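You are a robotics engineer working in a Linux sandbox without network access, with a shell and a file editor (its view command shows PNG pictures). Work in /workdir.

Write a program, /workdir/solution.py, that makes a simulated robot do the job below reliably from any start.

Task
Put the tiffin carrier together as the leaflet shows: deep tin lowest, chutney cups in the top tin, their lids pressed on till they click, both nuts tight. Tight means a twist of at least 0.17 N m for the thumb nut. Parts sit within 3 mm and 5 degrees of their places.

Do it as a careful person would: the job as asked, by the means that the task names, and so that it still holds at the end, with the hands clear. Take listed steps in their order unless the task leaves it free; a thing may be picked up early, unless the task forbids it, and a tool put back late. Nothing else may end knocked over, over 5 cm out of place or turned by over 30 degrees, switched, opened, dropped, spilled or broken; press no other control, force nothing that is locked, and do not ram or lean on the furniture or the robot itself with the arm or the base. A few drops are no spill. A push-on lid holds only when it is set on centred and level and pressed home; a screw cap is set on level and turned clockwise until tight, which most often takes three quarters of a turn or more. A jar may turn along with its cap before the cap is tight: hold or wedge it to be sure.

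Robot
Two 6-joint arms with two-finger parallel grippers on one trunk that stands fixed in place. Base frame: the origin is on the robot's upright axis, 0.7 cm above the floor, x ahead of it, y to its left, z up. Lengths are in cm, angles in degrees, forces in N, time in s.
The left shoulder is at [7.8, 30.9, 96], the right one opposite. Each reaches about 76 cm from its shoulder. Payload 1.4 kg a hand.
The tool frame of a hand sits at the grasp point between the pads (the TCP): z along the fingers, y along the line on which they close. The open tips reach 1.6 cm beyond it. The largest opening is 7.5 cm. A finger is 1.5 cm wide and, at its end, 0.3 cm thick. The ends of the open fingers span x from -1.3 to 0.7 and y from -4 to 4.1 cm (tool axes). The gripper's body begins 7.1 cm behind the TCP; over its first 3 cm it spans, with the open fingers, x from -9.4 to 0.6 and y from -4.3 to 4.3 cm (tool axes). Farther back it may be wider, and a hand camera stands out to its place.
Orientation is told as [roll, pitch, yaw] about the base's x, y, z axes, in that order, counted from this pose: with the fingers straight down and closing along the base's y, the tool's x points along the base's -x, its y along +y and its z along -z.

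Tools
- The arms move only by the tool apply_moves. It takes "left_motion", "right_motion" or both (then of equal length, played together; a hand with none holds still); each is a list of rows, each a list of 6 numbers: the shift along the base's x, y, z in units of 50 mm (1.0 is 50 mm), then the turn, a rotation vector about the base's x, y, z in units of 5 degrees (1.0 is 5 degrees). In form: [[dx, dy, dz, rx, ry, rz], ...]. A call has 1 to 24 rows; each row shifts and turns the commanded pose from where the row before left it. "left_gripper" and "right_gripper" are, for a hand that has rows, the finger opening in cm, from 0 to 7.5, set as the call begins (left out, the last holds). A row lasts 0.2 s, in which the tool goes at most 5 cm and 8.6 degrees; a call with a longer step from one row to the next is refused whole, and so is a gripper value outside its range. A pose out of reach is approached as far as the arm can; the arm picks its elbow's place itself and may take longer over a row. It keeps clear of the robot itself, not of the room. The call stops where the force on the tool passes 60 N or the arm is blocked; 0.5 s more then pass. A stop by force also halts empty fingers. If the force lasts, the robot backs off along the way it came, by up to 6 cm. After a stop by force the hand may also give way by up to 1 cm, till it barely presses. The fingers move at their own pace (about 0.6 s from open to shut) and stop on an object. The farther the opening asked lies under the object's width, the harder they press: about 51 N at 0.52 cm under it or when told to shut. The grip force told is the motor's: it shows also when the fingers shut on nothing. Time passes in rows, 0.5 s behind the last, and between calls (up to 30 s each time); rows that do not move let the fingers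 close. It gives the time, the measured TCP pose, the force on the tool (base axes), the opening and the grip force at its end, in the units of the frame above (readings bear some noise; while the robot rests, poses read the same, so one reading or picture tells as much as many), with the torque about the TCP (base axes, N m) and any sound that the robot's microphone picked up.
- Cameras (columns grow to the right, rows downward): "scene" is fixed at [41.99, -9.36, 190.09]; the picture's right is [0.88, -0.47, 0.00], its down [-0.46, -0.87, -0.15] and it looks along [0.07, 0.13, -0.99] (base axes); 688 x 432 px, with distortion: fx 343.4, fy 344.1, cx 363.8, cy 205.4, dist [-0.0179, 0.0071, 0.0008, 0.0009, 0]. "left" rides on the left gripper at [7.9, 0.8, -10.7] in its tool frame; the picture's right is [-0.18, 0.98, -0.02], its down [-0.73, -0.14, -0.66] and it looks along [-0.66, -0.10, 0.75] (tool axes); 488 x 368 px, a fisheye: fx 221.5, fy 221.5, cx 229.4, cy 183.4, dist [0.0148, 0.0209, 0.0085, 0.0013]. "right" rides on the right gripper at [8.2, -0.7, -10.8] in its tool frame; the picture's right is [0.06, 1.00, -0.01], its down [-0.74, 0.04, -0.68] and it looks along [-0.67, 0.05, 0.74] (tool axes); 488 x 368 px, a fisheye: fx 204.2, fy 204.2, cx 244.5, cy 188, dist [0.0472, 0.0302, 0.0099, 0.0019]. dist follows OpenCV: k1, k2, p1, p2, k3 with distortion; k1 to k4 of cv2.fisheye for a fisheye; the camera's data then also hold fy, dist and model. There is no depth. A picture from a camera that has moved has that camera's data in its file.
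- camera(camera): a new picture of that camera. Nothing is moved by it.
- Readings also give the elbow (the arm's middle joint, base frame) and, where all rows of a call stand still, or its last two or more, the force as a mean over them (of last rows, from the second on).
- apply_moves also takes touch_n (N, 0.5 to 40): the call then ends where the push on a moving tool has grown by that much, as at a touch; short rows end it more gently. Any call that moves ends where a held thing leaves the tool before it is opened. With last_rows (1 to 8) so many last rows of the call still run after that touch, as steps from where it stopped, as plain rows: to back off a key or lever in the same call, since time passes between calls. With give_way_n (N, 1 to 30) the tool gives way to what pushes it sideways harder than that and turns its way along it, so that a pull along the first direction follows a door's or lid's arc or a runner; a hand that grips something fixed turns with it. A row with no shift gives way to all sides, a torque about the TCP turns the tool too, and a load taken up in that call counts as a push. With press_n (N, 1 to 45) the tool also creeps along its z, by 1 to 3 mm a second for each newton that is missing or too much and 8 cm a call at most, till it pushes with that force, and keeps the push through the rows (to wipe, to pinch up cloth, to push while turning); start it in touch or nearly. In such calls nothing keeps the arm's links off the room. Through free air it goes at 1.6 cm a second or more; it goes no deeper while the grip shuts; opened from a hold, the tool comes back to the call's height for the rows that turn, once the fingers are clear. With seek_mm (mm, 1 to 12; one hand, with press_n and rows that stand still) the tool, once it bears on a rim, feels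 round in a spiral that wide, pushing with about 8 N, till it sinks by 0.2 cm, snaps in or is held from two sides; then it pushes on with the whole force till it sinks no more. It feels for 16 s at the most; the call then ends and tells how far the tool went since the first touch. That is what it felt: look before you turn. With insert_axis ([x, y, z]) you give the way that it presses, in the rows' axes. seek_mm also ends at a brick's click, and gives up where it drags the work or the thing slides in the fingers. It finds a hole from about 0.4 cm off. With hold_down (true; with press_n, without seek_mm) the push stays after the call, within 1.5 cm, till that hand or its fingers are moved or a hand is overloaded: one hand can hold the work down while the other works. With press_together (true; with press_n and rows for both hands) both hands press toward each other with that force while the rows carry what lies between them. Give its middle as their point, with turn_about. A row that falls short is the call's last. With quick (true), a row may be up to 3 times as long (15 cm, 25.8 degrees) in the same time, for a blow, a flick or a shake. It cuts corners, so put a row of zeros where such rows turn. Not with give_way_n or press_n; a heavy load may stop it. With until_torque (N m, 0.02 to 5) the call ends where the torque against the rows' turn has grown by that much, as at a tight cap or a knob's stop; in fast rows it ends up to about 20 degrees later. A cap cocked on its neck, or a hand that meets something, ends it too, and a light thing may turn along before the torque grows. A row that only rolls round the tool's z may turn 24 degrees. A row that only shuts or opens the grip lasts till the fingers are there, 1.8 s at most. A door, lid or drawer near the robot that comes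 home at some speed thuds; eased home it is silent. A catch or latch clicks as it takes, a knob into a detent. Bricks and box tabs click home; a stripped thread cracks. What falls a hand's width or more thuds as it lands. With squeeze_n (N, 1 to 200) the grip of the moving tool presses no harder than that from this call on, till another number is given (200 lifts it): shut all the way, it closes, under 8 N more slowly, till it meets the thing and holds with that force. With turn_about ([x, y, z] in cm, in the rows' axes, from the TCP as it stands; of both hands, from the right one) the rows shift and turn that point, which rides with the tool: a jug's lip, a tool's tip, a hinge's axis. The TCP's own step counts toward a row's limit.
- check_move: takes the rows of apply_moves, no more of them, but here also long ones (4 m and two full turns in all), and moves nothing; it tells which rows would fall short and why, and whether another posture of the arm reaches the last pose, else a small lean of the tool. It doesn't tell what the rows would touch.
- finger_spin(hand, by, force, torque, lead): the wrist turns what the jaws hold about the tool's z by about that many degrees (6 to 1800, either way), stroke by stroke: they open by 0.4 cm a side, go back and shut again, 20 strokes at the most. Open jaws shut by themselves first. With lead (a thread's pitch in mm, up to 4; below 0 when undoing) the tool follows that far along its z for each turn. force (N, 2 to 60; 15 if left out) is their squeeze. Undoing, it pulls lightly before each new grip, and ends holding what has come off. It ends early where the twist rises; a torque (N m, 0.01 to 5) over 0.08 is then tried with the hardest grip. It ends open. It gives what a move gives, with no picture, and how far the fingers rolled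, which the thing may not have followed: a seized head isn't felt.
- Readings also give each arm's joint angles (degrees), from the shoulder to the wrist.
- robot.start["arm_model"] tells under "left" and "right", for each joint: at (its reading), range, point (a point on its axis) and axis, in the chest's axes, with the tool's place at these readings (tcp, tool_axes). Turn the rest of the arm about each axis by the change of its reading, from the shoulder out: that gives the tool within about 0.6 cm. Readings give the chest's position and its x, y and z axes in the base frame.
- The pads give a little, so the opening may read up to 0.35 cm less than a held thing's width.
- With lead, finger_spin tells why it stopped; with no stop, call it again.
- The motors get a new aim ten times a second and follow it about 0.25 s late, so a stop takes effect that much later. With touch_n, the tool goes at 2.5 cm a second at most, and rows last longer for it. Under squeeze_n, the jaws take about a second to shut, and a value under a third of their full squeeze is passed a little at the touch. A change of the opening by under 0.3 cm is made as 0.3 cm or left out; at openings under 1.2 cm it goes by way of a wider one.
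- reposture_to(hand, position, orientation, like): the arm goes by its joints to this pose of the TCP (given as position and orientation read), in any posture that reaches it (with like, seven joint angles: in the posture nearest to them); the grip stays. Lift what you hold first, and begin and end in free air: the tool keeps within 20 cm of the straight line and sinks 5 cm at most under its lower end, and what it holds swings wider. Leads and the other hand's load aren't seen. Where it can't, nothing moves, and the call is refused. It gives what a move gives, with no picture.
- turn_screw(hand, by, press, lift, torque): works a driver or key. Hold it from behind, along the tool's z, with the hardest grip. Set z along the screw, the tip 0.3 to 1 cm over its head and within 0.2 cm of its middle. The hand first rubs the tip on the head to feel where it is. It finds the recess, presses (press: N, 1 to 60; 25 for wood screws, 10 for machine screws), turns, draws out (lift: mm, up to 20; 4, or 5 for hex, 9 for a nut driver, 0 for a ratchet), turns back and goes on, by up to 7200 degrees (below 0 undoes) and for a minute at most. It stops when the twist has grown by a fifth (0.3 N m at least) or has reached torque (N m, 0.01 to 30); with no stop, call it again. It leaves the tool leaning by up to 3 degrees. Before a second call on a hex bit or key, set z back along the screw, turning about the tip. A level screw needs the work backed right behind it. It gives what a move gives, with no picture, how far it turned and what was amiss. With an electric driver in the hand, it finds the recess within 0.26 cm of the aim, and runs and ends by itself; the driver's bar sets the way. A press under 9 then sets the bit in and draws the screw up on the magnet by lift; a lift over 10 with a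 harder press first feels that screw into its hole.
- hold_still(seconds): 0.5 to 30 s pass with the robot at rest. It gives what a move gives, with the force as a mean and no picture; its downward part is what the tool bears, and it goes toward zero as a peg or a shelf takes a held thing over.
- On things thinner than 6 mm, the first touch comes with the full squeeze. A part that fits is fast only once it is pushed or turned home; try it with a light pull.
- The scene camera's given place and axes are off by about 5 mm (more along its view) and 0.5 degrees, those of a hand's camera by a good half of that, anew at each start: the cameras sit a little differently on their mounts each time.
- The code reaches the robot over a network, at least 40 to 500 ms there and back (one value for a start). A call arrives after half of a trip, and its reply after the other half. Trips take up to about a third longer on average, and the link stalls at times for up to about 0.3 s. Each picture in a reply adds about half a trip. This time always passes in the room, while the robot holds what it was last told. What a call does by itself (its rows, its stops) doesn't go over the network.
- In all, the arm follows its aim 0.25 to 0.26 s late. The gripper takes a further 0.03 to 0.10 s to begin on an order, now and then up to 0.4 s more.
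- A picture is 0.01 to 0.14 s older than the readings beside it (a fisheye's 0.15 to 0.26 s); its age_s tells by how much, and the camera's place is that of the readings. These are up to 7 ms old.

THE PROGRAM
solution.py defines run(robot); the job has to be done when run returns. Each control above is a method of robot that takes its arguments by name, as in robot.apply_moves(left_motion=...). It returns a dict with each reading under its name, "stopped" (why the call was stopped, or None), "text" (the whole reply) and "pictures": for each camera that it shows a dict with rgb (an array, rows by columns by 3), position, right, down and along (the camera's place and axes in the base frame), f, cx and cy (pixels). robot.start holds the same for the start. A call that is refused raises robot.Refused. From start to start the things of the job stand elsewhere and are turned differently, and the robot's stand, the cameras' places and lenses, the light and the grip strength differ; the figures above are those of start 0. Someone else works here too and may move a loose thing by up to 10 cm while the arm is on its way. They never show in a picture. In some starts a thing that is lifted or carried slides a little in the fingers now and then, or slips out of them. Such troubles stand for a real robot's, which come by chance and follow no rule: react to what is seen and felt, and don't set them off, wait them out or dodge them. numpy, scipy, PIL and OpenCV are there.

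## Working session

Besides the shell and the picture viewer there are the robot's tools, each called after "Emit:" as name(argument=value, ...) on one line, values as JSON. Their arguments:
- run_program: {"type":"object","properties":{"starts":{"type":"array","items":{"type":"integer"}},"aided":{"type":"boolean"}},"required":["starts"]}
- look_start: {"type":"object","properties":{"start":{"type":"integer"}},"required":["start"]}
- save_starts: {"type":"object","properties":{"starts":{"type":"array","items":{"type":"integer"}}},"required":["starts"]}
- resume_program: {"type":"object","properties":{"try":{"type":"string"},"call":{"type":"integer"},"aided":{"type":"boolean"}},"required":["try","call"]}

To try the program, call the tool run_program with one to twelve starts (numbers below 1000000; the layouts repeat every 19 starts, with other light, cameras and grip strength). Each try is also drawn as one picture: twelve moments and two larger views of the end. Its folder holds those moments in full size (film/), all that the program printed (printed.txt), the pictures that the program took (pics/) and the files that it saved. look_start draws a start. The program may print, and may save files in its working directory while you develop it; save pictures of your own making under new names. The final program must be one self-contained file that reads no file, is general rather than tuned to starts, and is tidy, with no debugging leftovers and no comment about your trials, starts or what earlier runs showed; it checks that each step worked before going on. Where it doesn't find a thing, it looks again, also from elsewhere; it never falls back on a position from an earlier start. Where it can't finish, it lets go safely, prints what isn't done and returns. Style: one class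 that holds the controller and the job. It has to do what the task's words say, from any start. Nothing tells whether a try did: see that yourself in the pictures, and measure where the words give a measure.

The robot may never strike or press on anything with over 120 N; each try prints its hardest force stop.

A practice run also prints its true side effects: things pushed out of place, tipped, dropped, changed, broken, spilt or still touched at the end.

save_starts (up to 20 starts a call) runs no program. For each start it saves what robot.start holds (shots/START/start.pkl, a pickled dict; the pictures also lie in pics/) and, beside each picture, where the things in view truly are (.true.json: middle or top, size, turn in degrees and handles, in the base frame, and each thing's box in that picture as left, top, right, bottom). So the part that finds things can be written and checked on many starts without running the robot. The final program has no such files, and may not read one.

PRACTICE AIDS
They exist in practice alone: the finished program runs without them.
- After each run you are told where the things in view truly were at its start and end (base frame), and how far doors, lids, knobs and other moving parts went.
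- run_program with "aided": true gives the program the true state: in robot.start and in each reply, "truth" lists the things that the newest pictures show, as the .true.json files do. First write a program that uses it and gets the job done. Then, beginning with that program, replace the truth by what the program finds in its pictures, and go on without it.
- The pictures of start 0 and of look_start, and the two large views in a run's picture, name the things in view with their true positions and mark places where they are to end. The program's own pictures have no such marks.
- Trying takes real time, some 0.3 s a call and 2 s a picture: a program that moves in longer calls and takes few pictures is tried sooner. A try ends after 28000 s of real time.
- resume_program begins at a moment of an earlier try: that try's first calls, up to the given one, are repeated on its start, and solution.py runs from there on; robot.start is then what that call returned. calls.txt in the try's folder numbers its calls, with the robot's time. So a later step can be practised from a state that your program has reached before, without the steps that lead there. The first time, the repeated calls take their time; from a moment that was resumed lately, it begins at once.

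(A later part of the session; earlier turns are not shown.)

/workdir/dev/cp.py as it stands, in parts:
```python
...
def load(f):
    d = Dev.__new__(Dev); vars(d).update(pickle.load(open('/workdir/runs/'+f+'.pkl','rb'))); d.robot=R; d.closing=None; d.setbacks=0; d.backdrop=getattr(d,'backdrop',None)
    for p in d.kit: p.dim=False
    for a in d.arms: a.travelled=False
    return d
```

```bash
cd /workdir; n=$(grep -n "STEP 11" runs/039_start153/out.txt | cut -d: -f1); sed -n "$n,+95p" runs/039_start153/out.txt | grep -v "shake\|follow frame" | cut -c1-170
```

```text
[987] STEP 11 close_cup [0] t=998
[987] plan cup lid 8 right cost 9.7 tilt 54 0.8s
[991]     follow cup lid 0.59/89 0.63/89 moved [0.01 0.02 0.06] [-0.2  0.5 -0. ] 
[999]     lower 0.10 of 0.00 in 8 calls miss [-0.   -0.06] lag [ 0.02 -0.01  0.41]
[1001]     follow cup lid 0.60/96 0.63/96 moved [ 0.    0.01 -0.01] [-0.2 -0.1  0. ] 
[1007]     lower 0.07 of 0.00 in 6 calls miss [ 0.03 -0.07] lag [ 0.2  -0.16  0.59]
[1013]     lower 0.03 of 0.00 in 6 calls miss [-0.03 -0.06] lag [ 0.09 -0.36  0.83]
[1014]   shut 4.29 14.4
[1017]     follow cup lid 0.60/48 0.60/48 moved [ 0.14  0.03 -0.05] [ 1.3 -1.1  0.4] 
[1022]     follow cup lid 0.70/72 0.62/54 moved [ 0.09  0.04 -0.05] [ 1.2 -0.4 -0.3] 
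[1028]     lower 0.09 of 0.00 in 6 calls miss [-0.04  0.03] lag [-0.21  0.04  0.04]
[1031]     follow cup lid 0.69/72 0.73/73 moved [0.01 0.01 0.04] [ 0.5  0.1 -0. ] 
[1064]     lower 0.09 of 0.77 in 33 calls miss [ 0.04 -0.06] lag [ 0.24 -0.12  0.99]
[1068]     follow cup lid 0.00/0 moved [0. 0. 0.] [0. 0. 0.] HIDDEN
[1068]   seat error cup lid [0.12 0.58] z/s 13.43
[1068] cup lid     true [46.0, -10.7, 87.0] -172.0 0 err [ 4.03 -4.04  0.24] yaw 23.4 tilt 0.2
[1068] frame       true [49.1, -11.5, 81.7] -104.0 0 err [ 0.05 -0.04 -0.34] yaw 0.2 tilt 0.2
[1070]     lower -0.04 of 0.00 in 1 calls miss [-0.07 -0.08] lag [-0.13 -0.1  -0.3 ]
[1073]     follow cup lid 0.75/72 moved [-0.01 -0.01  0.01] [0.5 0.4 0. ] 
[1101]     lower 0.13 of 0.77 in 28 calls miss [-0.   -0.12] lag [ 0.17 -0.22  1.07]
[1105]     follow cup lid 0.00/0 moved [0. 0. 0.] [0. 0. 0.] HIDDEN
[1105]   seat error cup lid [0.17 0.6 ] z/s 13.46
[1105] cup lid     true [46.0, -10.8, 87.0] -172.0 0 err [ 3.98 -3.98  0.27] yaw 23.3 tilt 0.7
[1105] frame       true [49.1, -11.5, 81.7] -104.0 0 err [ 0.08 -0.04 -0.35] yaw 0.2 tilt 0.2
[1109]     lower 0.00 of 0.00 in 3 calls miss [-0.05  0.07] lag [-0.18  0.1  -0.11]
[1112]     follow cup lid 0.72/73 moved [ 0.02 -0.02 -0.03] [ 0.7  0.3 -0. ] 
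[1135]     lower 0.16 of 0.77 in 23 calls miss [ 0.29 -0.11] lag [ 0.29 -0.06  0.98]
[1139]     follow cup lid 0.00/0 moved [0. 0. 0.] [0. 0. 0.] HIDDEN
[1139]   seat error cup lid [0.27 0.54] z/s 13.45
[1139] cup lid     true [51.3, -9.2, 87.0] 166.0 0 err [-1.07 -5.61  0.26] yaw 47.1 tilt 1.2
[1139] frame       true [49.1, -11.5, 81.7] -104.0 0 err [ 0.09 -0.07 -0.35] yaw 0.2 tilt 0.2
[1143]     follow cup lid 0.64/73 0.65/58 moved [ 0.01 -0.05 -0.03] [ 0.4  0.3 -0. ] 
[1143]     lower -0.01 of 0.00 in 0 calls miss [ 0.1  -0.28] lag [-0.12 -0.11 -0.5 ]
[1145]     follow cup lid 0.67/74 0.72/73 moved [ 0.01 -0.05 -0.  ] [ 0.3  0.2 -0. ] 
[1171]     lower 0.20 of 0.77 in 26 calls miss [ 0.14 -0.11] lag [ 0.13 -0.07  0.93]
[1175]     follow cup lid 0.00/0 moved [0. 0. 0.] [0. 0. 0.] HIDDEN
[1175]   seat error cup lid [0.28 0.58] z/s 13.43
[1175] cup lid     true [46.0, -10.8, 87.0] -172.0 0 err [ 4.04 -4.11  0.24] yaw 21.3 tilt 1.0
[1175] frame       true [49.1, -11.5, 81.7] -104.0 0 err [ 0.06 -0.05 -0.35] yaw 0.0 tilt 0.2
[1176]     lower 0.00 of 0.00 in 0 calls miss [-0.02 -0.28] lag [-0.17 -0.01 -0.49]
[1179]     follow cup lid 0.72/74 moved [ 0.   -0.04  0.02] [ 0.1  0.  -0. ] 
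[1208]     lower 0.13 of 0.77 in 29 calls miss [ 0.   -0.11] lag [ 0.01 -0.15  0.83]
[1212]     follow cup lid 0.00/0 moved [0. 0. 0.] [0. 0. 0.] HIDDEN
[1212]   seat error cup lid [0.03 0.57] z/s 13.43
[1212] cup lid     true [46.0, -10.8, 87.0] -172.0 0 err [ 3.99 -3.8   0.24] yaw 23.0 tilt 0.2
[1212] frame       true [49.1, -11.6, 81.7] -104.0 0 err [ 0.05  0.06 -0.35] yaw 0.2 tilt 0.2
[1213]     lower 0.00 of 0.00 in 0 calls miss [-0.16 -0.05] lag [-0.22  0.01 -0.52]
[1216]     follow cup lid 0.69/74 0.68/74 moved [-0.01 -0.05 -0.  ] [ 0.1 -0.  -0. ] 
[1241]     lower 0.14 of 0.77 in 25 calls miss [ 0.06 -0.12] lag [ 0.04 -0.09  0.92]
[1245]     follow cup lid 0.00/0 moved [0. 0. 0.] [0. 0. 0.] HIDDEN
[1245]   seat error cup lid [0.31 0.55] z/s 13.40
[1245] cup lid     true [46.0, -10.8, 87.0] -172.0 0 err [ 3.77 -4.01  0.21] yaw 23.5 tilt 0.5
[1245] frame       true [49.1, -11.6, 81.7] -104.0 0 err [ 0.05  0.05 -0.35] yaw 0.4 tilt 0.2
[1249]     follow cup lid 0.69/75 0.71/76 moved [ 0.   -0.06  0.01] [ 0.1  0.1 -0. ] 
[1249]     lower -0.01 of 0.00 in 0 calls miss [-0.33 -0.28] lag [-0.17 -0.11 -0.52]
[1251]     follow cup lid 0.72/75 0.73/73 moved [-0.   -0.05 -0.  ] [ 0.   0.1 -0. ] 
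[1280]     lower 0.11 of 0.77 in 29 calls miss [ 0.02 -0.11] lag [ 0.14 -0.08  0.81]
[1284]     follow cup lid 0.00/0 moved [0. 0. 0.] [0. 0. 0.] HIDDEN
```

View /tmp/m.png

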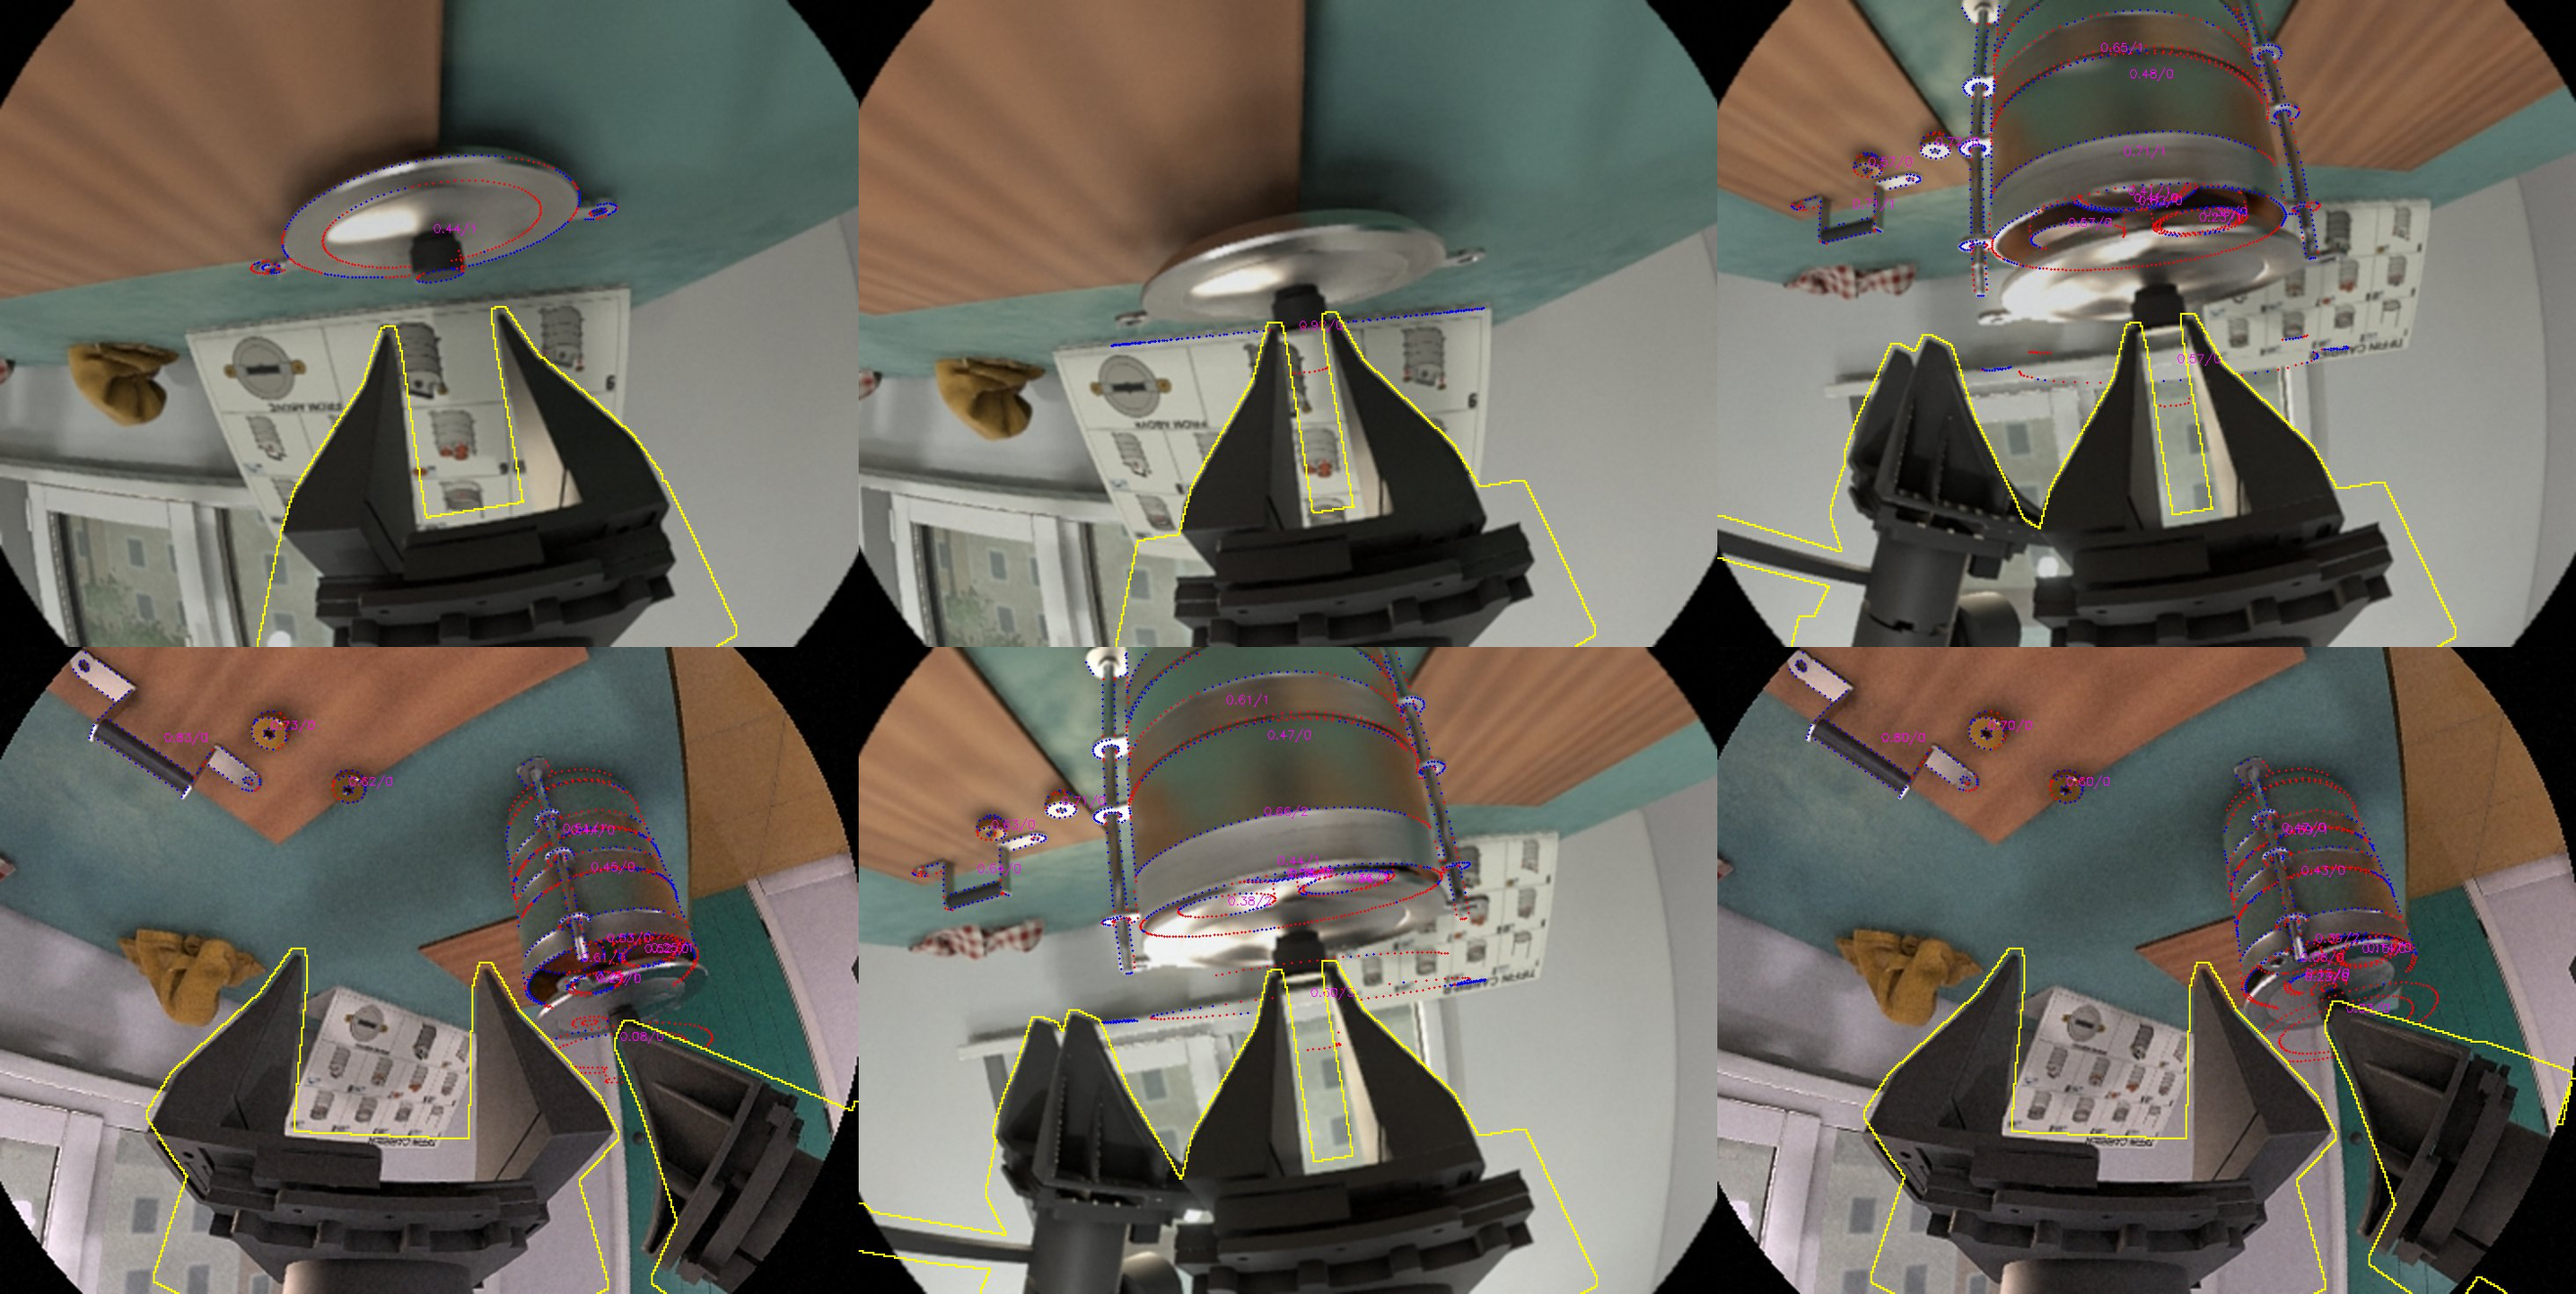

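```bash
cd /workdir; cat src/f_grasp.py; grep -n "plan \|STEP\|Setback" runs/039_start153/out.txt | cut -c1-110 | head -70
```

```text
    # ------------------------------------------------------------ grasping

    def grasps(self, kind, place):
        """The ways to hold a part at a place: the tool's pose in the part's axes, and the opening to come with."""
        scale, top = self.scale, self.scale * HEIGHT[kind]

        def grasp(tip, azimuth, tilt, opening, lean=0.0, axes=np.eye(4), width=GRIPS[kind][0]):
            return Record(tool=axes @ tip_pose(tip, azimuth, tilt, lean), opening=opening, width=scale * width,
                          cost=(tilt / 40) ** 2 + (lean / 30) ** 2)

        if kind in FALLEN and slant(place) > TOPPLED:
            # The fingers close along the line that it has to be turned about. The handle is taken by a post, clear of its bar.
            fallen = FALLEN[kind]
            tips = [((x, 0, fallen.middle - side * (0.5 - tilt / 58) * bool(x)), side, tilt) for side in (1, -1)
                    for x in ((HANDLE.post, -HANDLE.post) if kind == 'handle' else (0,)) for tilt in TILTS]
            return [grasp(carry(place, scale * np.array(tip)) - 0.5 * fallen.height * UP, bearing(side * place[:3, 2]), tilt,
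                          min(5.2, fallen.width + 2), 0, inverse(place), fallen.width) for tip, side, tilt in tips]
        if kind in TINS:
            return [grasp(5.72 * scale * heading(around) + (top - 1.9) * UP + (tilt / 36 - 0.7) * heading(around + side),
                          around + side, tilt, 2.0)
                    for around in range(0, 360, 10) if abs(wrapped(around, 180)) > 25
                    for side in (90, -90) for tilt in TILTS]
        if kind == 'frame':
            return [grasp(SPAN * scale * heading(around) + (top - 3.2) * UP + 0.3 * heading(around + side), around + side, tilt, 2.5)
                    for around in (0, 180) for side in (60, 75, 90, 105, 120, -60, -75, -90, -105, -120) for tilt in TILTS[3:7]]
        if kind == 'handle':
            # The bar is square: it is held by two faces or by two edges, and turns in the fingers otherwise.
            return [grasp((HANDLE.bar_level * scale - math.cos(lean * DEG)) * UP + math.sin(lean * DEG) * heading(azimuth + 90),
                          azimuth, tilt, 4.0, lean)
                    for azimuth in (0, 180) for tilt in (-15,) + TILTS[:-1] for lean in (-41, 0, 41)]
        depth, opening = {'tiffin lid': (1.3, 4.0), 'cup': (0.8, 5.4), 'cup lid': (0.58, 5.4), 'nut': (0.9, 4.0)}[kind]
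        return [grasp((top - depth) * UP, azimuth, tilt, opening) for azimuth in range(0, 360, 15) for tilt in TILTS]

    def ease(self, arm, tool, opening, obstacles, rise, caution=1.0):
        """What it costs to bring the hand to a pose from `rise` above it; infinite if it cannot be done."""
        spare = min(self.spare(arm, tool), self.spare(arm, shifted(tool, rise * UP)))
        if spare < 4 * caution or tool[2, 0] > math.sin(BACK_TILT * DEG):
            return math.inf
        points = carry(tool, self.surface(arm, opening))
        room = self.clearance(points, obstacles, 1.5)
        low = points[points[:, 2] < self.table + BOARD]
        scrape = np.max(self.ground(low) - low[:, 2], initial=0)
        return math.inf if room < 0.25 * caution else 4 / spare + 0.8 / room + 5 * max(0.0, scrape - 0.2)

    def choose_grasp(self, part, place, goals, rise):
        """The best arm, grasp and goal to take a part from a place straight to one of the goals, or None."""
        obstacles, grasps, best = self.obstacles([part]), self.grasps(part.kind, place), None
        for grasp in grasps:  # after each setback, another way to close the fingers is preferred
            grasp.cost += 0.7 * self.setbacks * (heading(67 * self.setbacks) @ (place @ grasp.tool)[:3, 1]) ** 2
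        for arm in self.arms:
            known = {}

            def ease(tool, opening, rise):
                key = (opening, rise, *np.round(tool[:3].ravel(), 2))
                if key not in known:
                    known[key] = self.ease(arm, tool, opening, obstacles, rise)
                return known[key]

            for grasp in sorted(grasps, key=lambda grasp: grasp.cost):
                if best and grasp.cost + 1.1 > best.cost:
                    break
                # The shut fingers count too, lest they take a neighbour along.
                cost = grasp.cost + max(ease(place @ grasp.tool, opening, 5) for opening in (grasp.opening, 0.9 * grasp.width))
                for goal in goals if cost < math.inf else ():
                    total = cost + ease(goal @ grasp.tool, grasp.width + RELEASE, rise)
                    if total < (best.cost if best else math.inf):
                        best = Record(part=part, arm=arm, grasp=grasp, goal=goal, cost=total)
        return best

1:[0] STEP 1 survey [] t=0
17:[39] STEP 2 place_frame [] t=74
18:[39] plan cup lid 6 right cost 1.7 tilt 25 0.4s
29:[89] plan cup 9 right cost 1.5 tilt 18 0.2s
40:[139] plan frame 0 right cost 1.9 tilt 30 0.0s
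52:[189] STEP 3 thread ['deep tin'] t=214
53:[189] plan deep tin 3 right cost 2.1 tilt 30 0.4s
79:[281] STEP 4 thread ['shallow tin'] t=296
80:[281] plan shallow tin 4 left cost 2.3 tilt 37 0.3s
107:[377] STEP 5 thread ['top tin'] t=386
108:[377] plan top tin 1 left cost 3.0 tilt 49 0.2s
134:[466] STEP 6 put_cup [2] t=467
135:[466] plan cup 9 right cost 2.3 tilt 18 0.3s
136:[466] plan cup 10 None 0.2s
137:[466] plan cup 11 right cost 2.0 tilt 10 0.8s
161:[538] STEP 7 put_cup [1] t=537
162:[538] plan cup 9 right cost 2.7 tilt 37 0.3s
163:[538] plan cup 10 right cost 3.1 tilt 49 0.2s
198:[651] STEP 8 put_cup [0] t=647
199:[651] plan cup 10 right cost 4.1 tilt 49 0.2s
223:[720] STEP 9 close_cup [2] t=711
224:[720] plan cup lid 6 right cost 2.9 tilt 25 0.4s
225:[720] plan cup lid 7 right cost 2.5 tilt 10 0.6s
226:[720] plan cup lid 8 right cost 2.6 tilt 10 0.6s
256:[826] STEP 10 close_cup [1] t=820
257:[826] plan cup lid 6 right cost 2.9 tilt 30 0.6s
258:[826] plan cup lid 8 right cost 2.8 tilt 30 0.7s
270:Setback: stopped in row 13 (right hand): the held thing left the tool; the commanded pose is now the measu
279:[890] plan cup lid 6 right cost 3.2 tilt 31 0.4s
280:[890] plan cup lid 8 right cost 9.3 tilt 54 0.7s
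309:[987] STEP 11 close_cup [0] t=998
310:[987] plan cup lid 8 right cost 9.7 tilt 54 0.8s
423:Setback: the cup lid does not go into its place
433:[1379] plan cup lid 8 right cost 3.1 tilt 0 0.8s
546:Setback: the cup lid does not go into its place
564:[1780] plan cup lid 8 right cost 2.7 tilt 0 0.6s
671:Setback: the cup lid does not go into its place
681:[2187] plan cup lid 8 right cost 4.2 tilt 25 0.8s
794:Setback: the cup lid does not go into its place
810:[2592] plan cup lid 8 right cost 3.4 tilt 30 0.6s
923:Setback: the cup lid does not go into its place
933:[2988] plan cup lid 8 right cost 3.1 tilt 0 0.6s
1046:Setback: the cup lid does not go into its place
1064:[3417] plan cup lid 8 right cost 3.0 tilt 18 0.5s
1094:Setback: a cup lid does not click
1105:[3575] plan cup lid 8 right cost 5.7 tilt 25 0.5s
1218:Setback: the cup lid does not go into its place
1219:[3946] STEP 12 empty_hands [] t=4174
```

```bash
cd /workdir/dev; sed -n 198,222p ../runs/039_start153/out.txt | grep -v "shake" | cut -c1-170; OMP_NUM_THREADS=1 python - <<'EOF'
import pickle
L=pickle.load(open('/workdir/runs/039_start153/log.pkl','rb'))
last=None
for i,(n,kw,rep) in enumerate(L):
    if n=='camera' and 700<i<1500:
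        o=' | '.join('%s %s t%d'%(t['name'][-7:],t['centre'],t['tilt']) for t in rep['truth'] if 'cup' in t['name'] and t['centre'][2]>80 and t['centre'][1]<-13 and t['centre'][2]<88.2)
        if o!=last: print(i,o)
        last=o
EOF
ls ../runs/039_start153/ov_* | awk -F'ov_' '{n=$2+0} n>=690 && n<=1110 {printf "%d ", n}'
```

```text
[651] STEP 8 put_cup [0] t=647
[651] plan cup 10 right cost 4.1 tilt 49 0.2s
[656]     follow cup 0.61/118 0.61/112 moved [-0.02 -0.01  0.01] [ 0.1  0.  -0. ] 
[664]     lower 0.06 of 0.00 in 8 calls miss [ 0.08 -0.05] lag [0.22 0.05 0.61]
[666]     follow cup 0.58/132 0.60/118 moved [-0.02 -0.03 -0.01] [-0.1  0.2  0. ] 
[670]     lower 0.09 of 0.00 in 4 calls miss [-0.15 -0.  ] lag [-0.03  0.13  0.12]
[676]     lower 0.20 of 0.00 in 6 calls miss [-0.15 -0.  ] lag [-0.04  0.06  0.13]
[677]   shut 3.71 29.1
[680]     follow cup 0.73/60 moved [ 0.03 -0.    0.08] [0.1 0.9 0. ] 
[684]     follow cup 0.66/60 0.51/49 moved [ 0.03 -0.07 -0.  ] [ 0.1  0.  -0. ] 
[684]     follow frame 0.65/926 0.64/915 moved [ 0.   -0.01  0.  ] [-0.  0.  0.] 
[694]     lower 0.18 of 0.00 in 10 calls miss [-0.04 -0.05] lag [-0.04  0.1   0.03]
[697]     follow cup 0.58/44 0.61/43 moved [ 0.01  0.04 -0.01] [0.  0.2 0. ] 
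[697]     follow frame 0.60/768 0.59/727 moved [ 0.02  0.01 -0.  ] [-0. -0. -0.] 
[708]     lower 0.67 of 0.70 in 11 calls miss [0.17 0.06] lag [0.19 0.1  0.64]
[712]     follow frame 0.50/759 0.51/758 0.54/694 moved [ 0.   -0.03  0.  ] [-0.  -0.   0.1] 
[712]   seat error cup [ 0.2  -0.06] z/s 10.30
[712] cup         true [50.1, -14.6, 85.6] 79.0 2 err [ 0.14 -0.07 -0.36] yaw 56.9 tilt 0.4
[712] frame       true [49.1, -11.6, 81.7] -104.0 0 err [ 0.14  0.08 -0.33] yaw 0.2 tilt 0.3
[719]     follow frame 0.70/974 0.70/982 moved [-0.02  0.04  0.  ] [-0.   0.   0.1] 
[719]     follow cup 0.61/107 0.62/109 moved [-0.03  0.04  0.02] [-0.  0. -0.] 
[719]   seat error cup [ 0.16 -0.1 ] z/s 10.26
[719] cup         true [50.1, -14.6, 85.5] 79.0 0 err [ 0.06  0.05 -0.3 ] yaw 56.9 tilt 0.3
[719] frame       true [49.1, -11.6, 81.7] -104.0 0 err [ 0.12  0.12 -0.33] yaw 0.3 tilt 0.3
[720] CHECKPOINT 08
711 ney cup [50.1, -14.6, 85.6] t2
718 ney cup [50.1, -14.6, 85.5] t0
785 ney cup [50.1, -14.7, 85.5] t0
947 ney cup [50.2, -14.6, 85.5] t0
991 ney cup [50.1, -14.5, 85.5] t0
1017 ney cup [50.0, -14.4, 85.5] t0
1067 ney cup [49.9, -14.7, 85.5] t0 | cup lid [50.0, -14.7, 87.5] t180
1068 ney cup [49.9, -14.7, 85.5] t0
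1104 ney cup [50.0, -14.7, 85.5] t0 | cup lid [50.0, -14.8, 87.5] t180
1105 ney cup [50.0, -14.7, 85.5] t0
1138 ney cup [50.1, -14.7, 85.5] t0 | cup lid [50.2, -14.8, 87.6] t179
1139 ney cup [50.1, -14.7, 85.5] t0
1174 ney cup [50.0, -14.8, 85.5] t0 | cup lid [50.0, -14.8, 87.6] t179
1175 ney cup [50.0, -14.8, 85.5] t0
1211 ney cup [50.0, -14.8, 85.5] t0 | cup lid [49.9, -14.4, 87.6] t180
1212 ney cup [50.0, -14.8, 85.5] t0
1244 ney cup [50.0, -14.8, 85.5] t0 | cup lid [49.7, -14.6, 87.5] t180
1245 ney cup [50.0, -14.8, 85.5] t0
1283 ney cup [50.0, -14.8, 85.5] t0 | cup lid [50.0, -14.6, 87.5] t180
1284 ney cup [50.0, -14.8, 85.5] t0
1318 ney cup [49.9, -14.8, 85.6] t0 | cup lid [50.1, -14.2, 87.6] t179
1319 ney cup [49.9, -14.8, 85.6] t0
1323 ney cup [49.9, -14.8, 85.5] t0
1449 ney cup [50.1, -14.7, 85.5] t0 | cup lid [49.8, -14.8, 87.6] t179
1455 ney cup [50.1, -14.7, 85.5] t0
1488 ney cup [50.0, -14.8, 85.5] t0 | cup lid [49.9, -14.7, 87.5] t180
1494 ney cup [50.0, -14.8, 85.5] t0
696 697 711 712 718 719 724 733 748 752 753 760 761 785 786 792 793 798 830 839 852 858 861 864 867 870 873 877 880 883 886 889 894 902 915 919 920 930 931 947 948 954 955 960 991 1001 1017 1021 1022 1030 1031 1067 1068 1072 1073 1104 1105 
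```

```bash
cd /workdir/dev; cat > t96.py <<'EOF'
import pickle,glob,re,os
for d in sorted(glob.glob('/workdir/runs/0[23]*')):
    if not os.path.exists(d+'/out.txt') or not os.path.exists(d+'/log.pkl'): continue
    txt=open(d+'/out.txt').read()
    if 'left the tool' not in txt and 'slipped' not in txt: continue
    L=pickle.load(open(d+'/log.pkl','rb'))
    step=None;ev=[]
    for l in txt.splitlines():
        if 'STEP' in l: step=l.split('STEP')[1].split('t=')[0].strip()
        if l.startswith('Setback') and ('left the tool' in l or 'slipped' in l): ev.append(step)
    tl={}
    for i,(n,kw,rep) in enumerate(L):
        if n=='camera':
            for t in rep.get('truth',[]):
                if any(k in t['name'] for k in ('cup','nut','tiffin lid','handle','tiffin tin')) and t['tilt']>40 and t['centre'][2]<78:
                    tl.setdefault((t['name'],int(round(t['tilt']/15)*15)),[]).append(i)
    print(os.path.basename(d),ev,{k:(v[0],len(v)) for k,v in tl.items()})
EOF
time OMP_NUM_THREADS=1 python t96.py 2>&1 | cut -c1-260; ls -d /workdir/runs/03[2-9]* | wc -l; rm -f /tmp/m.png; R=/workdir/runs/039_start153; ls $R/pics | head -3; ls $R/ov_* | awk -F'ov_' '{n=$2+0} n>=1370 && n<=1420 {printf "%d ", n}'
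```

```text
028_start7 ["13 start_nut ['left', 4.0]", "13 start_nut ['left', 4.0]", "13 start_nut ['left', 4.0]", '14 clear_hands []'] {}
029_start39 ["16 tighten_nut ['left']"] {}
029_start42 ["3 thread ['deep tin']"] {}
029_start47 ['11 close_cup [0]'] {}
030_start57 ["5 thread ['top tin']", "14 start_nut ['left', 4.0]"] {}
032_start77 ['9 close_cup [2]'] {}
032_start78 ["15 start_nut ['right', inf]", "16 tighten_nut ['left']"] {}
032_start81 ['2 place_frame []'] {}
033_start104 ["14 start_nut ['left', 4.0]"] {('tiffin handle', 90): (1650, 100), ('thumb nut', 90): (1650, 100), ('chutney cup', 90): (1654, 132), ('cup lid', 90): (1679, 67)}
033_start106 ["3 thread ['deep tin']", '9 close_cup [2]'] {}
033_start108 ["5 thread ['top tin']", "13 thread ['handle']"] {('tiffin handle', 90): (1217, 270)}
033_start112 ["14 start_nut ['left', 4.0]"] {}
034_start108 ["7 stand_up ['nut']", "7 stand_up ['nut']", "7 stand_up ['nut']", "7 stand_up ['nut']", "7 stand_up ['nut']", "7 stand_up ['nut']"] {('chutney cup', 90): (156, 13), ('thumb nut', 45): (371, 1)}
036_start113 ["14 start_nut ['left', 4.0]", "14 start_nut ['left', 4.0]"] {('thumb nut', 90): (1171, 144), ('tiffin handle', 105): (1281, 116)}
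036_start115 ["16 tighten_nut ['left']"] {}
036_start121 ["16 tighten_nut ['left']"] {}
036_start126 ["3 thread ['deep tin']"] {}
038_start140 ["4 thread ['shallow tin']"] {}
039_start148 ["12 thread ['tiffin lid']"] {}
039_start153 ['10 close_cup [1]'] {('cup lid', 180): (858, 111)}
65
000_left.json
000_left.png
000_right.json
1372 1375 1378 1383 1392 1405 1411 1412 1419 1420 
real	0m6.350s
user	0m5.541s
sys	0m0.225s
```

```bash
cd /workdir; cat src/e_motion.py
```

```text
    # ------------------------------------------------------------ moving

    def read_arm(self, arm, reply):
        angles = np.array(reply[arm.name + '_joint angles'])[arm.turning]
        # What the arm's error model leaves out changes as the arm moves.
        kept = math.exp(-norm(angles - arm.angles) / 40)
        self.mean[arm.drift] *= kept
        self.covariance[arm.drift] *= kept
        self.covariance[:, arm.drift] *= kept
        self.covariance[arm.drift, arm.drift] += (1 - kept ** 2) * DRIFT ** 2
        rotation = Rotation.from_euler('xyz', reply[arm.name + '_orientation'], degrees=True).as_matrix()
        arm.angles, arm.reading = angles, pose(reply[arm.name + '_position'], rotation @ FINGERS_DOWN)
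        arm.width, arm.grip = reply[arm.name + '_width'], reply[arm.name + '_grip_force']
        arm.force, arm.moment = np.array(reply[arm.name + '_ft_force']), np.array(reply[arm.name + '_moment'])

    def reading_for(self, arm, tool):
        """What the arm reads when its tool truly has this pose."""
        reading = tool
        for _ in range(2):
            reading = reading @ inverse(self.true_tool(arm, joint_angles(arm, reading)[0], reading)[0]) @ tool
        return reading

    def spare(self, arm, tool):
        """How many degrees the tightest joint has to spare at this true pose of the tool."""
        foot = pose(arm.shoulder)
        angles, stretch = joint_angles(arm, foot @ nudge(-self.mean[arm.foot_error]) @ inverse(foot) @ tool)
        angles = angles - self.mean[arm.joint_error[:6]]
        return min(stretch, np.min(angles - arm.limits[:, 0]), np.min(arm.limits[:, 1] - angles))

    def send(self, arm, aims, pace=4.5, rest=0, **options):
        """Leads the commanded pose through the aims, by at most `pace` cm a row, and rests some rows."""
        rows = []
        for aim in aims:
            step = gap(arm.aim, aim)
            count = max(1, math.ceil(max(norm(step[:3]) / pace, norm(step[3:]) / DEG / min(8, 4 * pace))))
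            rows += [list(np.r_[step[:3], step[3:] / DEG] / 5 / count)] * count
            arm.aim = aim
        self.rested = not aims and not options
        rows += [[0.0] * 6] * rest
        for first in range(0, len(rows), 24):
            reply = self.robot.apply_moves(**{arm.name + '_motion': rows[first:first + 24]}, **options)
            for each in self.arms:
                self.read_arm(each, reply)
            if self.closing and any(sound in (reply.get('heard') or '') for sound in ('snap', 'click')):
                self.closing.fast = True
            arm.astray |= 'out of reach' in reply['text']
            if reply['stopped']:
                arm.aim, arm.astray = arm.reading, True
                raise Trouble(reply['stopped'])

    def aim_anew(self, arm):
        """After a stop or a move out of reach, the commanded pose is known only roughly. In free air, this sets it."""
        if arm.astray:
            arm.aim, arm.astray, self.rested = arm.reading, False, False
            orientation = Rotation.from_matrix(arm.aim[:3, :3] @ FINGERS_DOWN).as_euler('xyz', degrees=True)
            self.read_arm(arm, self.robot.reposture_to(hand=arm.name, position=arm.aim[:3, 3].tolist(),
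                                                       orientation=orientation.tolist(), like=np.insert(arm.angles, 2, 0).tolist()))

    def set_fingers(self, arm, opening, **options):
        if opening != arm.opening or options:
            arm.opening = opening
            self.send(arm, [], rest=1, **{arm.name + '_gripper': opening}, **options)

    def surface(self, arm, width, spacing=0.5):
        key = round(width, 1), spacing
        if key not in arm.surfaces:
            blocks = hand_blocks(key[0], arm.mount)
            arm.surfaces[key] = np.vstack([block_surface(block, spacing * (1 if k < 6 else 1.8))
                                           for k, block in enumerate(blocks)])
        return arm.surfaces[key]

    def obstacles(self, ignore=()):
        return [obstacle(self.where(part), self.scale * SOLIDS[part.kind]) for part in self.parts if part not in ignore]

    def limbs(self, arm, room):
        """An arm as obstacles: its hand, and its links with this much room around their axes."""
        limbs, joints = [obstacle(self.where(arm), hand_tubes(arm.width, arm.mount))], forward(arm, arm.angles)[1]
        for start, end in zip(joints[1:3], joints[2:4]):
            along = unit(end - start)
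            link = pose(start, turn(unit(np.cross(UP, along)) * math.acos(along[2])))
            limbs.append(obstacle(link, np.array([(0, 0, 0, room, -4, norm(end - start))])))
        return limbs

    def scenery(self, arm):
        """The table, and the parts but for the arm's load."""
        return self.obstacles([arm.load]) + [obstacle(np.eye(4), np.array([(0, 0, 0, 200, self.table - 9, self.table + BOARD)]))]

    def surroundings(self, arm):
        """All that a travelling arm has to keep clear of."""
        return self.scenery(arm) + self.limbs(self.other(arm), 9)

    def ground(self, points):
        """The height of the table or of a board under each point."""
        return self.table + BOARD * (on_grid(self.wood, points) > 0)

    def clearance(self, points, obstacles, enough=3.0):
        """How far the points keep from the obstacles, as far as that is less than enough."""
        low, high = points.min(0), points.max(0)
        for to_part, tubes, centre, radius in obstacles:
            if norm(centre - centre.clip(low, high)) < radius + enough:
                near = points[norm(points - centre) < radius + enough]
                if len(near):
                    enough = min(enough, distance_to(carry(to_part, near), tubes).min())
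        return enough

    def body(self, arm, spacing=0.5):
        """Points on the hand and on what it holds, in the tool's axes."""
        points = self.surface(arm, max(arm.width, arm.opening), spacing)
        if arm.load:
            points = np.vstack([points, carry(arm.load.local, self.scale * np.vstack(SKINS[arm.load.kind]))])
        return points

    def within_reach(self, arm, tool, spare=2.5):
        """The pose, drawn in toward the shoulder as far as the arm needs."""
        for _ in range(40):
            if self.spare(arm, tool) > spare:
                return tool
            tool = shifted(tool, 0.5 * unit((arm.foot - tool[:3, 3]) * [1, 1, 0]))
        return None

    def route(self, arm, start, target, height):
        """Poses that rise to a height, poses that swing over by the joints, and poses that sink to the target."""
        spare = min(2.5, self.spare(arm, start) - 1, self.spare(arm, target) - 1)
        rise, sink = ([end] + [self.within_reach(arm, shifted(end, (z - end[2, 3]) * UP), spare)
                               for z in np.arange(height, end[2, 3] + 0.1, -1.5)[::-1]] for end in (start, target))
        if any(step is None for step in rise + sink):
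            return None
        first, last = rise[-1], sink[-1]
        ends = [joint_angles(arm, end)[0] for end in (first, last)]
        swing = []
        count = 2 + int(max(norm(gap(first, last)[:3]) / 1.5, np.abs(ends[1] - ends[0]).max() / 3))
        for share in np.linspace(0, 1, count)[1:-1]:
            step = forward(arm, ends[0] + share * (ends[1] - ends[0]))[0]
            step[2, 3] = first[2, 3] + share * (last[2, 3] - first[2, 3])
            swing.append(self.within_reach(arm, step, spare))
        return None if any(step is None for step in swing) else (rise, [first] + swing + [last], sink[::-1])

    def find_path(self, arm, start, target, margin=2.5):
        """The lowest path to the target that keeps the hand and its load clear of everything, or None."""
        obstacles, points = self.surroundings(arm), self.body(arm, 0.8)
        if norm(gap(start, target) * [1, 1, 1, 20, 20, 20]) < 1.5:
            return [target]

        def clear(steps, needed):
            return all(self.clearance(carry(step, points), obstacles, needed) >= needed for step in steps)

        least = 0.6 * min(self.clearance(carry(end, points), obstacles, 1.2 * margin) for end in (start, target))
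        for height in np.arange(min(start[2, 3], target[2, 3]), self.table + 36, 1.5):
            legs = self.route(arm, start, target, height)
            if legs and clear(legs[1], margin) and clear(legs[0] + legs[2], least):
                return [step for leg in legs if len(leg) > 1 for step in leg[2:-1:2] + 2 * leg[-1:]][:-1]
        return None

    def find_detour(self, arm, start, target, margin):
        """A path by way of a high spot in front of the shoulder, or None."""
        stops = [pose(arm.foot * [1, 1, 0] + reach * heading(azimuth) + (self.table + 25) * UP,
                      turn(UP * (azimuth + 90 - bearing(start[:3, 1])) * DEG) @ start[:3, :3])
                 for azimuth in range(-80, 81, 20) for reach in (28, 40)]
        for stop in sorted(stops, key=lambda stop: norm(gap(start, stop)[:3]) + norm(gap(stop, target)[:3])):
            first = self.spare(arm, stop) > 5 and self.find_path(arm, start, stop, margin)
            second = first and self.find_path(arm, stop, target, margin)
            if second:
                return first + second
        return None

    def travel(self, arm, target):
        self.aim_anew(arm)
        arm.travelled = True
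        for margin, planner in itertools.product((2.5, 1.2, 0.4), (self.find_path, self.find_detour)):
            path = planner(arm, self.where(arm), target, margin)
            if path:
                return self.send(arm, [self.reading_for(arm, step) for step in path], 1.8 * margin)
        raise Trouble(f'the {arm.name} arm finds no free path')

    def glide(self, arm, target, pace=1.0, rest=0):
        """Moves straight to a pose nearby, keeping the command's present lead on the tool."""
        self.send(arm, [advanced(arm.aim, gap(self.where(arm), target))], pace, rest)

    def home_in(self, arm, target, within=0.12):
        """Corrects the command until the fingertips are at the target."""
        for _ in range(8):
            tool = self.where(arm)
            if norm(carry(tool, FINGERTIP) - carry(target, FINGERTIP)) < within:
                break
            self.send(arm, [advanced(arm.aim, 0.6 * gap(tool, target))], 1.0)

    def relax(self, arm):
        """Takes the strain off the arm."""
        self.send(arm, [arm.reading])

    def shake(self, arm, strokes):
        """Eases the push on a load that has caught, and slides it to and fro."""
        load, base = self.where(arm.load), shifted(arm.aim, 0.5 * UP)
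        self.send(arm, [load @ level([side * x, side * y, 0], side * yaw) @ inverse(load) @ base
                        for x, y, yaw in strokes for side in (1, 1, -1, -1)] + [base], 0.4)

    def lower(self, arm, touch, depth, spots, within, guided=-0.2, way=UP, shakes=()):
        """Steps down to the pose where a touch may come and on by `depth`, or until the hand bears on something
        that the shakes do not free it from. It passes that pose only with the spots, given in the tool's axes,
        in line; below `guided` they are given some play. Returns the depth reached."""
        least_lag, waits, shakes = math.inf, 0, list(shakes)
        for _ in range(90):
            tool = self.where(arm)
            height, lag = tool[2, 3] - touch[2, 3], arm.reading[2, 3] - arm.aim[2, 3]
            least_lag = min(least_lag, lag)
            if shakes and height > 0.3 - depth and lag > least_lag + 1.1:
                self.shake(arm, shakes.pop(0))
                continue
            if height < 0.05 - depth or lag > least_lag + 1.25 or norm(gap(arm.aim, arm.reading)[:2]) > 4:
                break
            in_line = shifted(touch, height * way)
            miss = norm((carry(tool, spots) - carry(in_line, spots))[:, :2]).max()
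            step = 0.45 * gap(tool, in_line) * (lag < least_lag + 0.85) * max(0.0, 1 - 0.12 * (height < guided) / miss)
            if step.any() and -0.1 < height and miss > within * (1 + waits / 8) + 0.1 * max(0, height - 0.5):
                waits += 1
            else:
                step[:3] -= way * np.clip(0.35 * height, 0.2, 0.9 if lag < least_lag + 0.7 else 0.3)
            self.send(arm, [advanced(arm.aim, step)])
        return -height

    def draw_back(self, arm):
        """Leaves the thing that the hand has reached for, the way it came."""
        if arm.way_back is not None:
            way, arm.way_back = arm.way_back, None
            self.glide(arm, shifted(self.where(arm), way), 0.6, rest=1)

    def park(self, arm):
        corner = hand_pose([22, -50 * arm.mirror, 100], -40 * arm.mirror, 0)
        if norm(gap(self.where(arm), corner)[:3]) > 4:
            self.travel(arm, corner)

    def clear_hands(self):
        for arm in sorted(self.arms, key=lambda arm: -self.where(arm)[2, 3]):
            self.park(arm)
            self.set_fingers(arm, 7.5)

    def watch(self, arm, middle, avoid=(), side=0):
        """Brings a free hand's camera close to a point, clear of the other hand at the poses to avoid.
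        It would rather look from `side` degrees around that point."""
        other, spots = self.other(arm), middle + 2 * np.vstack([np.eye(3), -np.eye(3), np.zeros((3, 3))])
        screens = [obstacle(tool, hand_tubes(3, other.mount)) for tool in avoid]
        obstacles = self.surroundings(arm)
        self.set_fingers(arm, 7.5)
        points, own = self.body(arm, 1.2), hand_tubes(arm.width, arm.mount)[:-2]
        radial, options = bearing(middle - arm.foot), []
        for around, aside, tilt, dip, distance in itertools.product(
                (-45, -20, 0, 20, 45), (-35, 0, 35), (0, 15, 30, 45), (25, 40, 55), (16, 19, 22, 26, 30, 35)):
            tool = hand_pose([0, 0, 0], radial + around + aside, tilt)
            eye = middle + distance * (math.sin(dip * DEG) * UP - math.cos(dip * DEG) * heading(radial + around))
            tool = shifted(tool, eye - carry(tool, arm.mount[:3, 3]))
            sights = unit(carry(inverse(tool @ arm.mount), spots))
            if sights[:, 2].min() > 0.5 and sights[:, 1].min() > -0.6:
                options.append((distance + (0.05 + 0.003 * abs(side)) * abs(around - side) + 0.03 * abs(aside) + 0.1 * abs(dip - 40), eye, tool))
        best = None
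        for cost, eye, tool in sorted(options, key=lambda option: option[0]):
            if best and cost > best[0]:
                break
            hand = carry(tool, points)
            if self.spare(arm, tool) > 5 and self.clearance(hand, obstacles) >= 3 and self.clearance(hand, screens, 6) >= 6:
                unseen = hidden(carry(inverse(tool), spots), arm.mount[:3, 3], own)
                for to_tool, tubes, _, _ in screens:
                    unseen |= hidden(carry(to_tool, spots), carry(to_tool, eye), tubes)
                cost += 25 * unseen.mean()
                if (best is None or cost < best[0]) and self.find_path(arm, self.where(arm), tool):
                    best = cost, tool
        if best:
            self.travel(arm, best[1])
```

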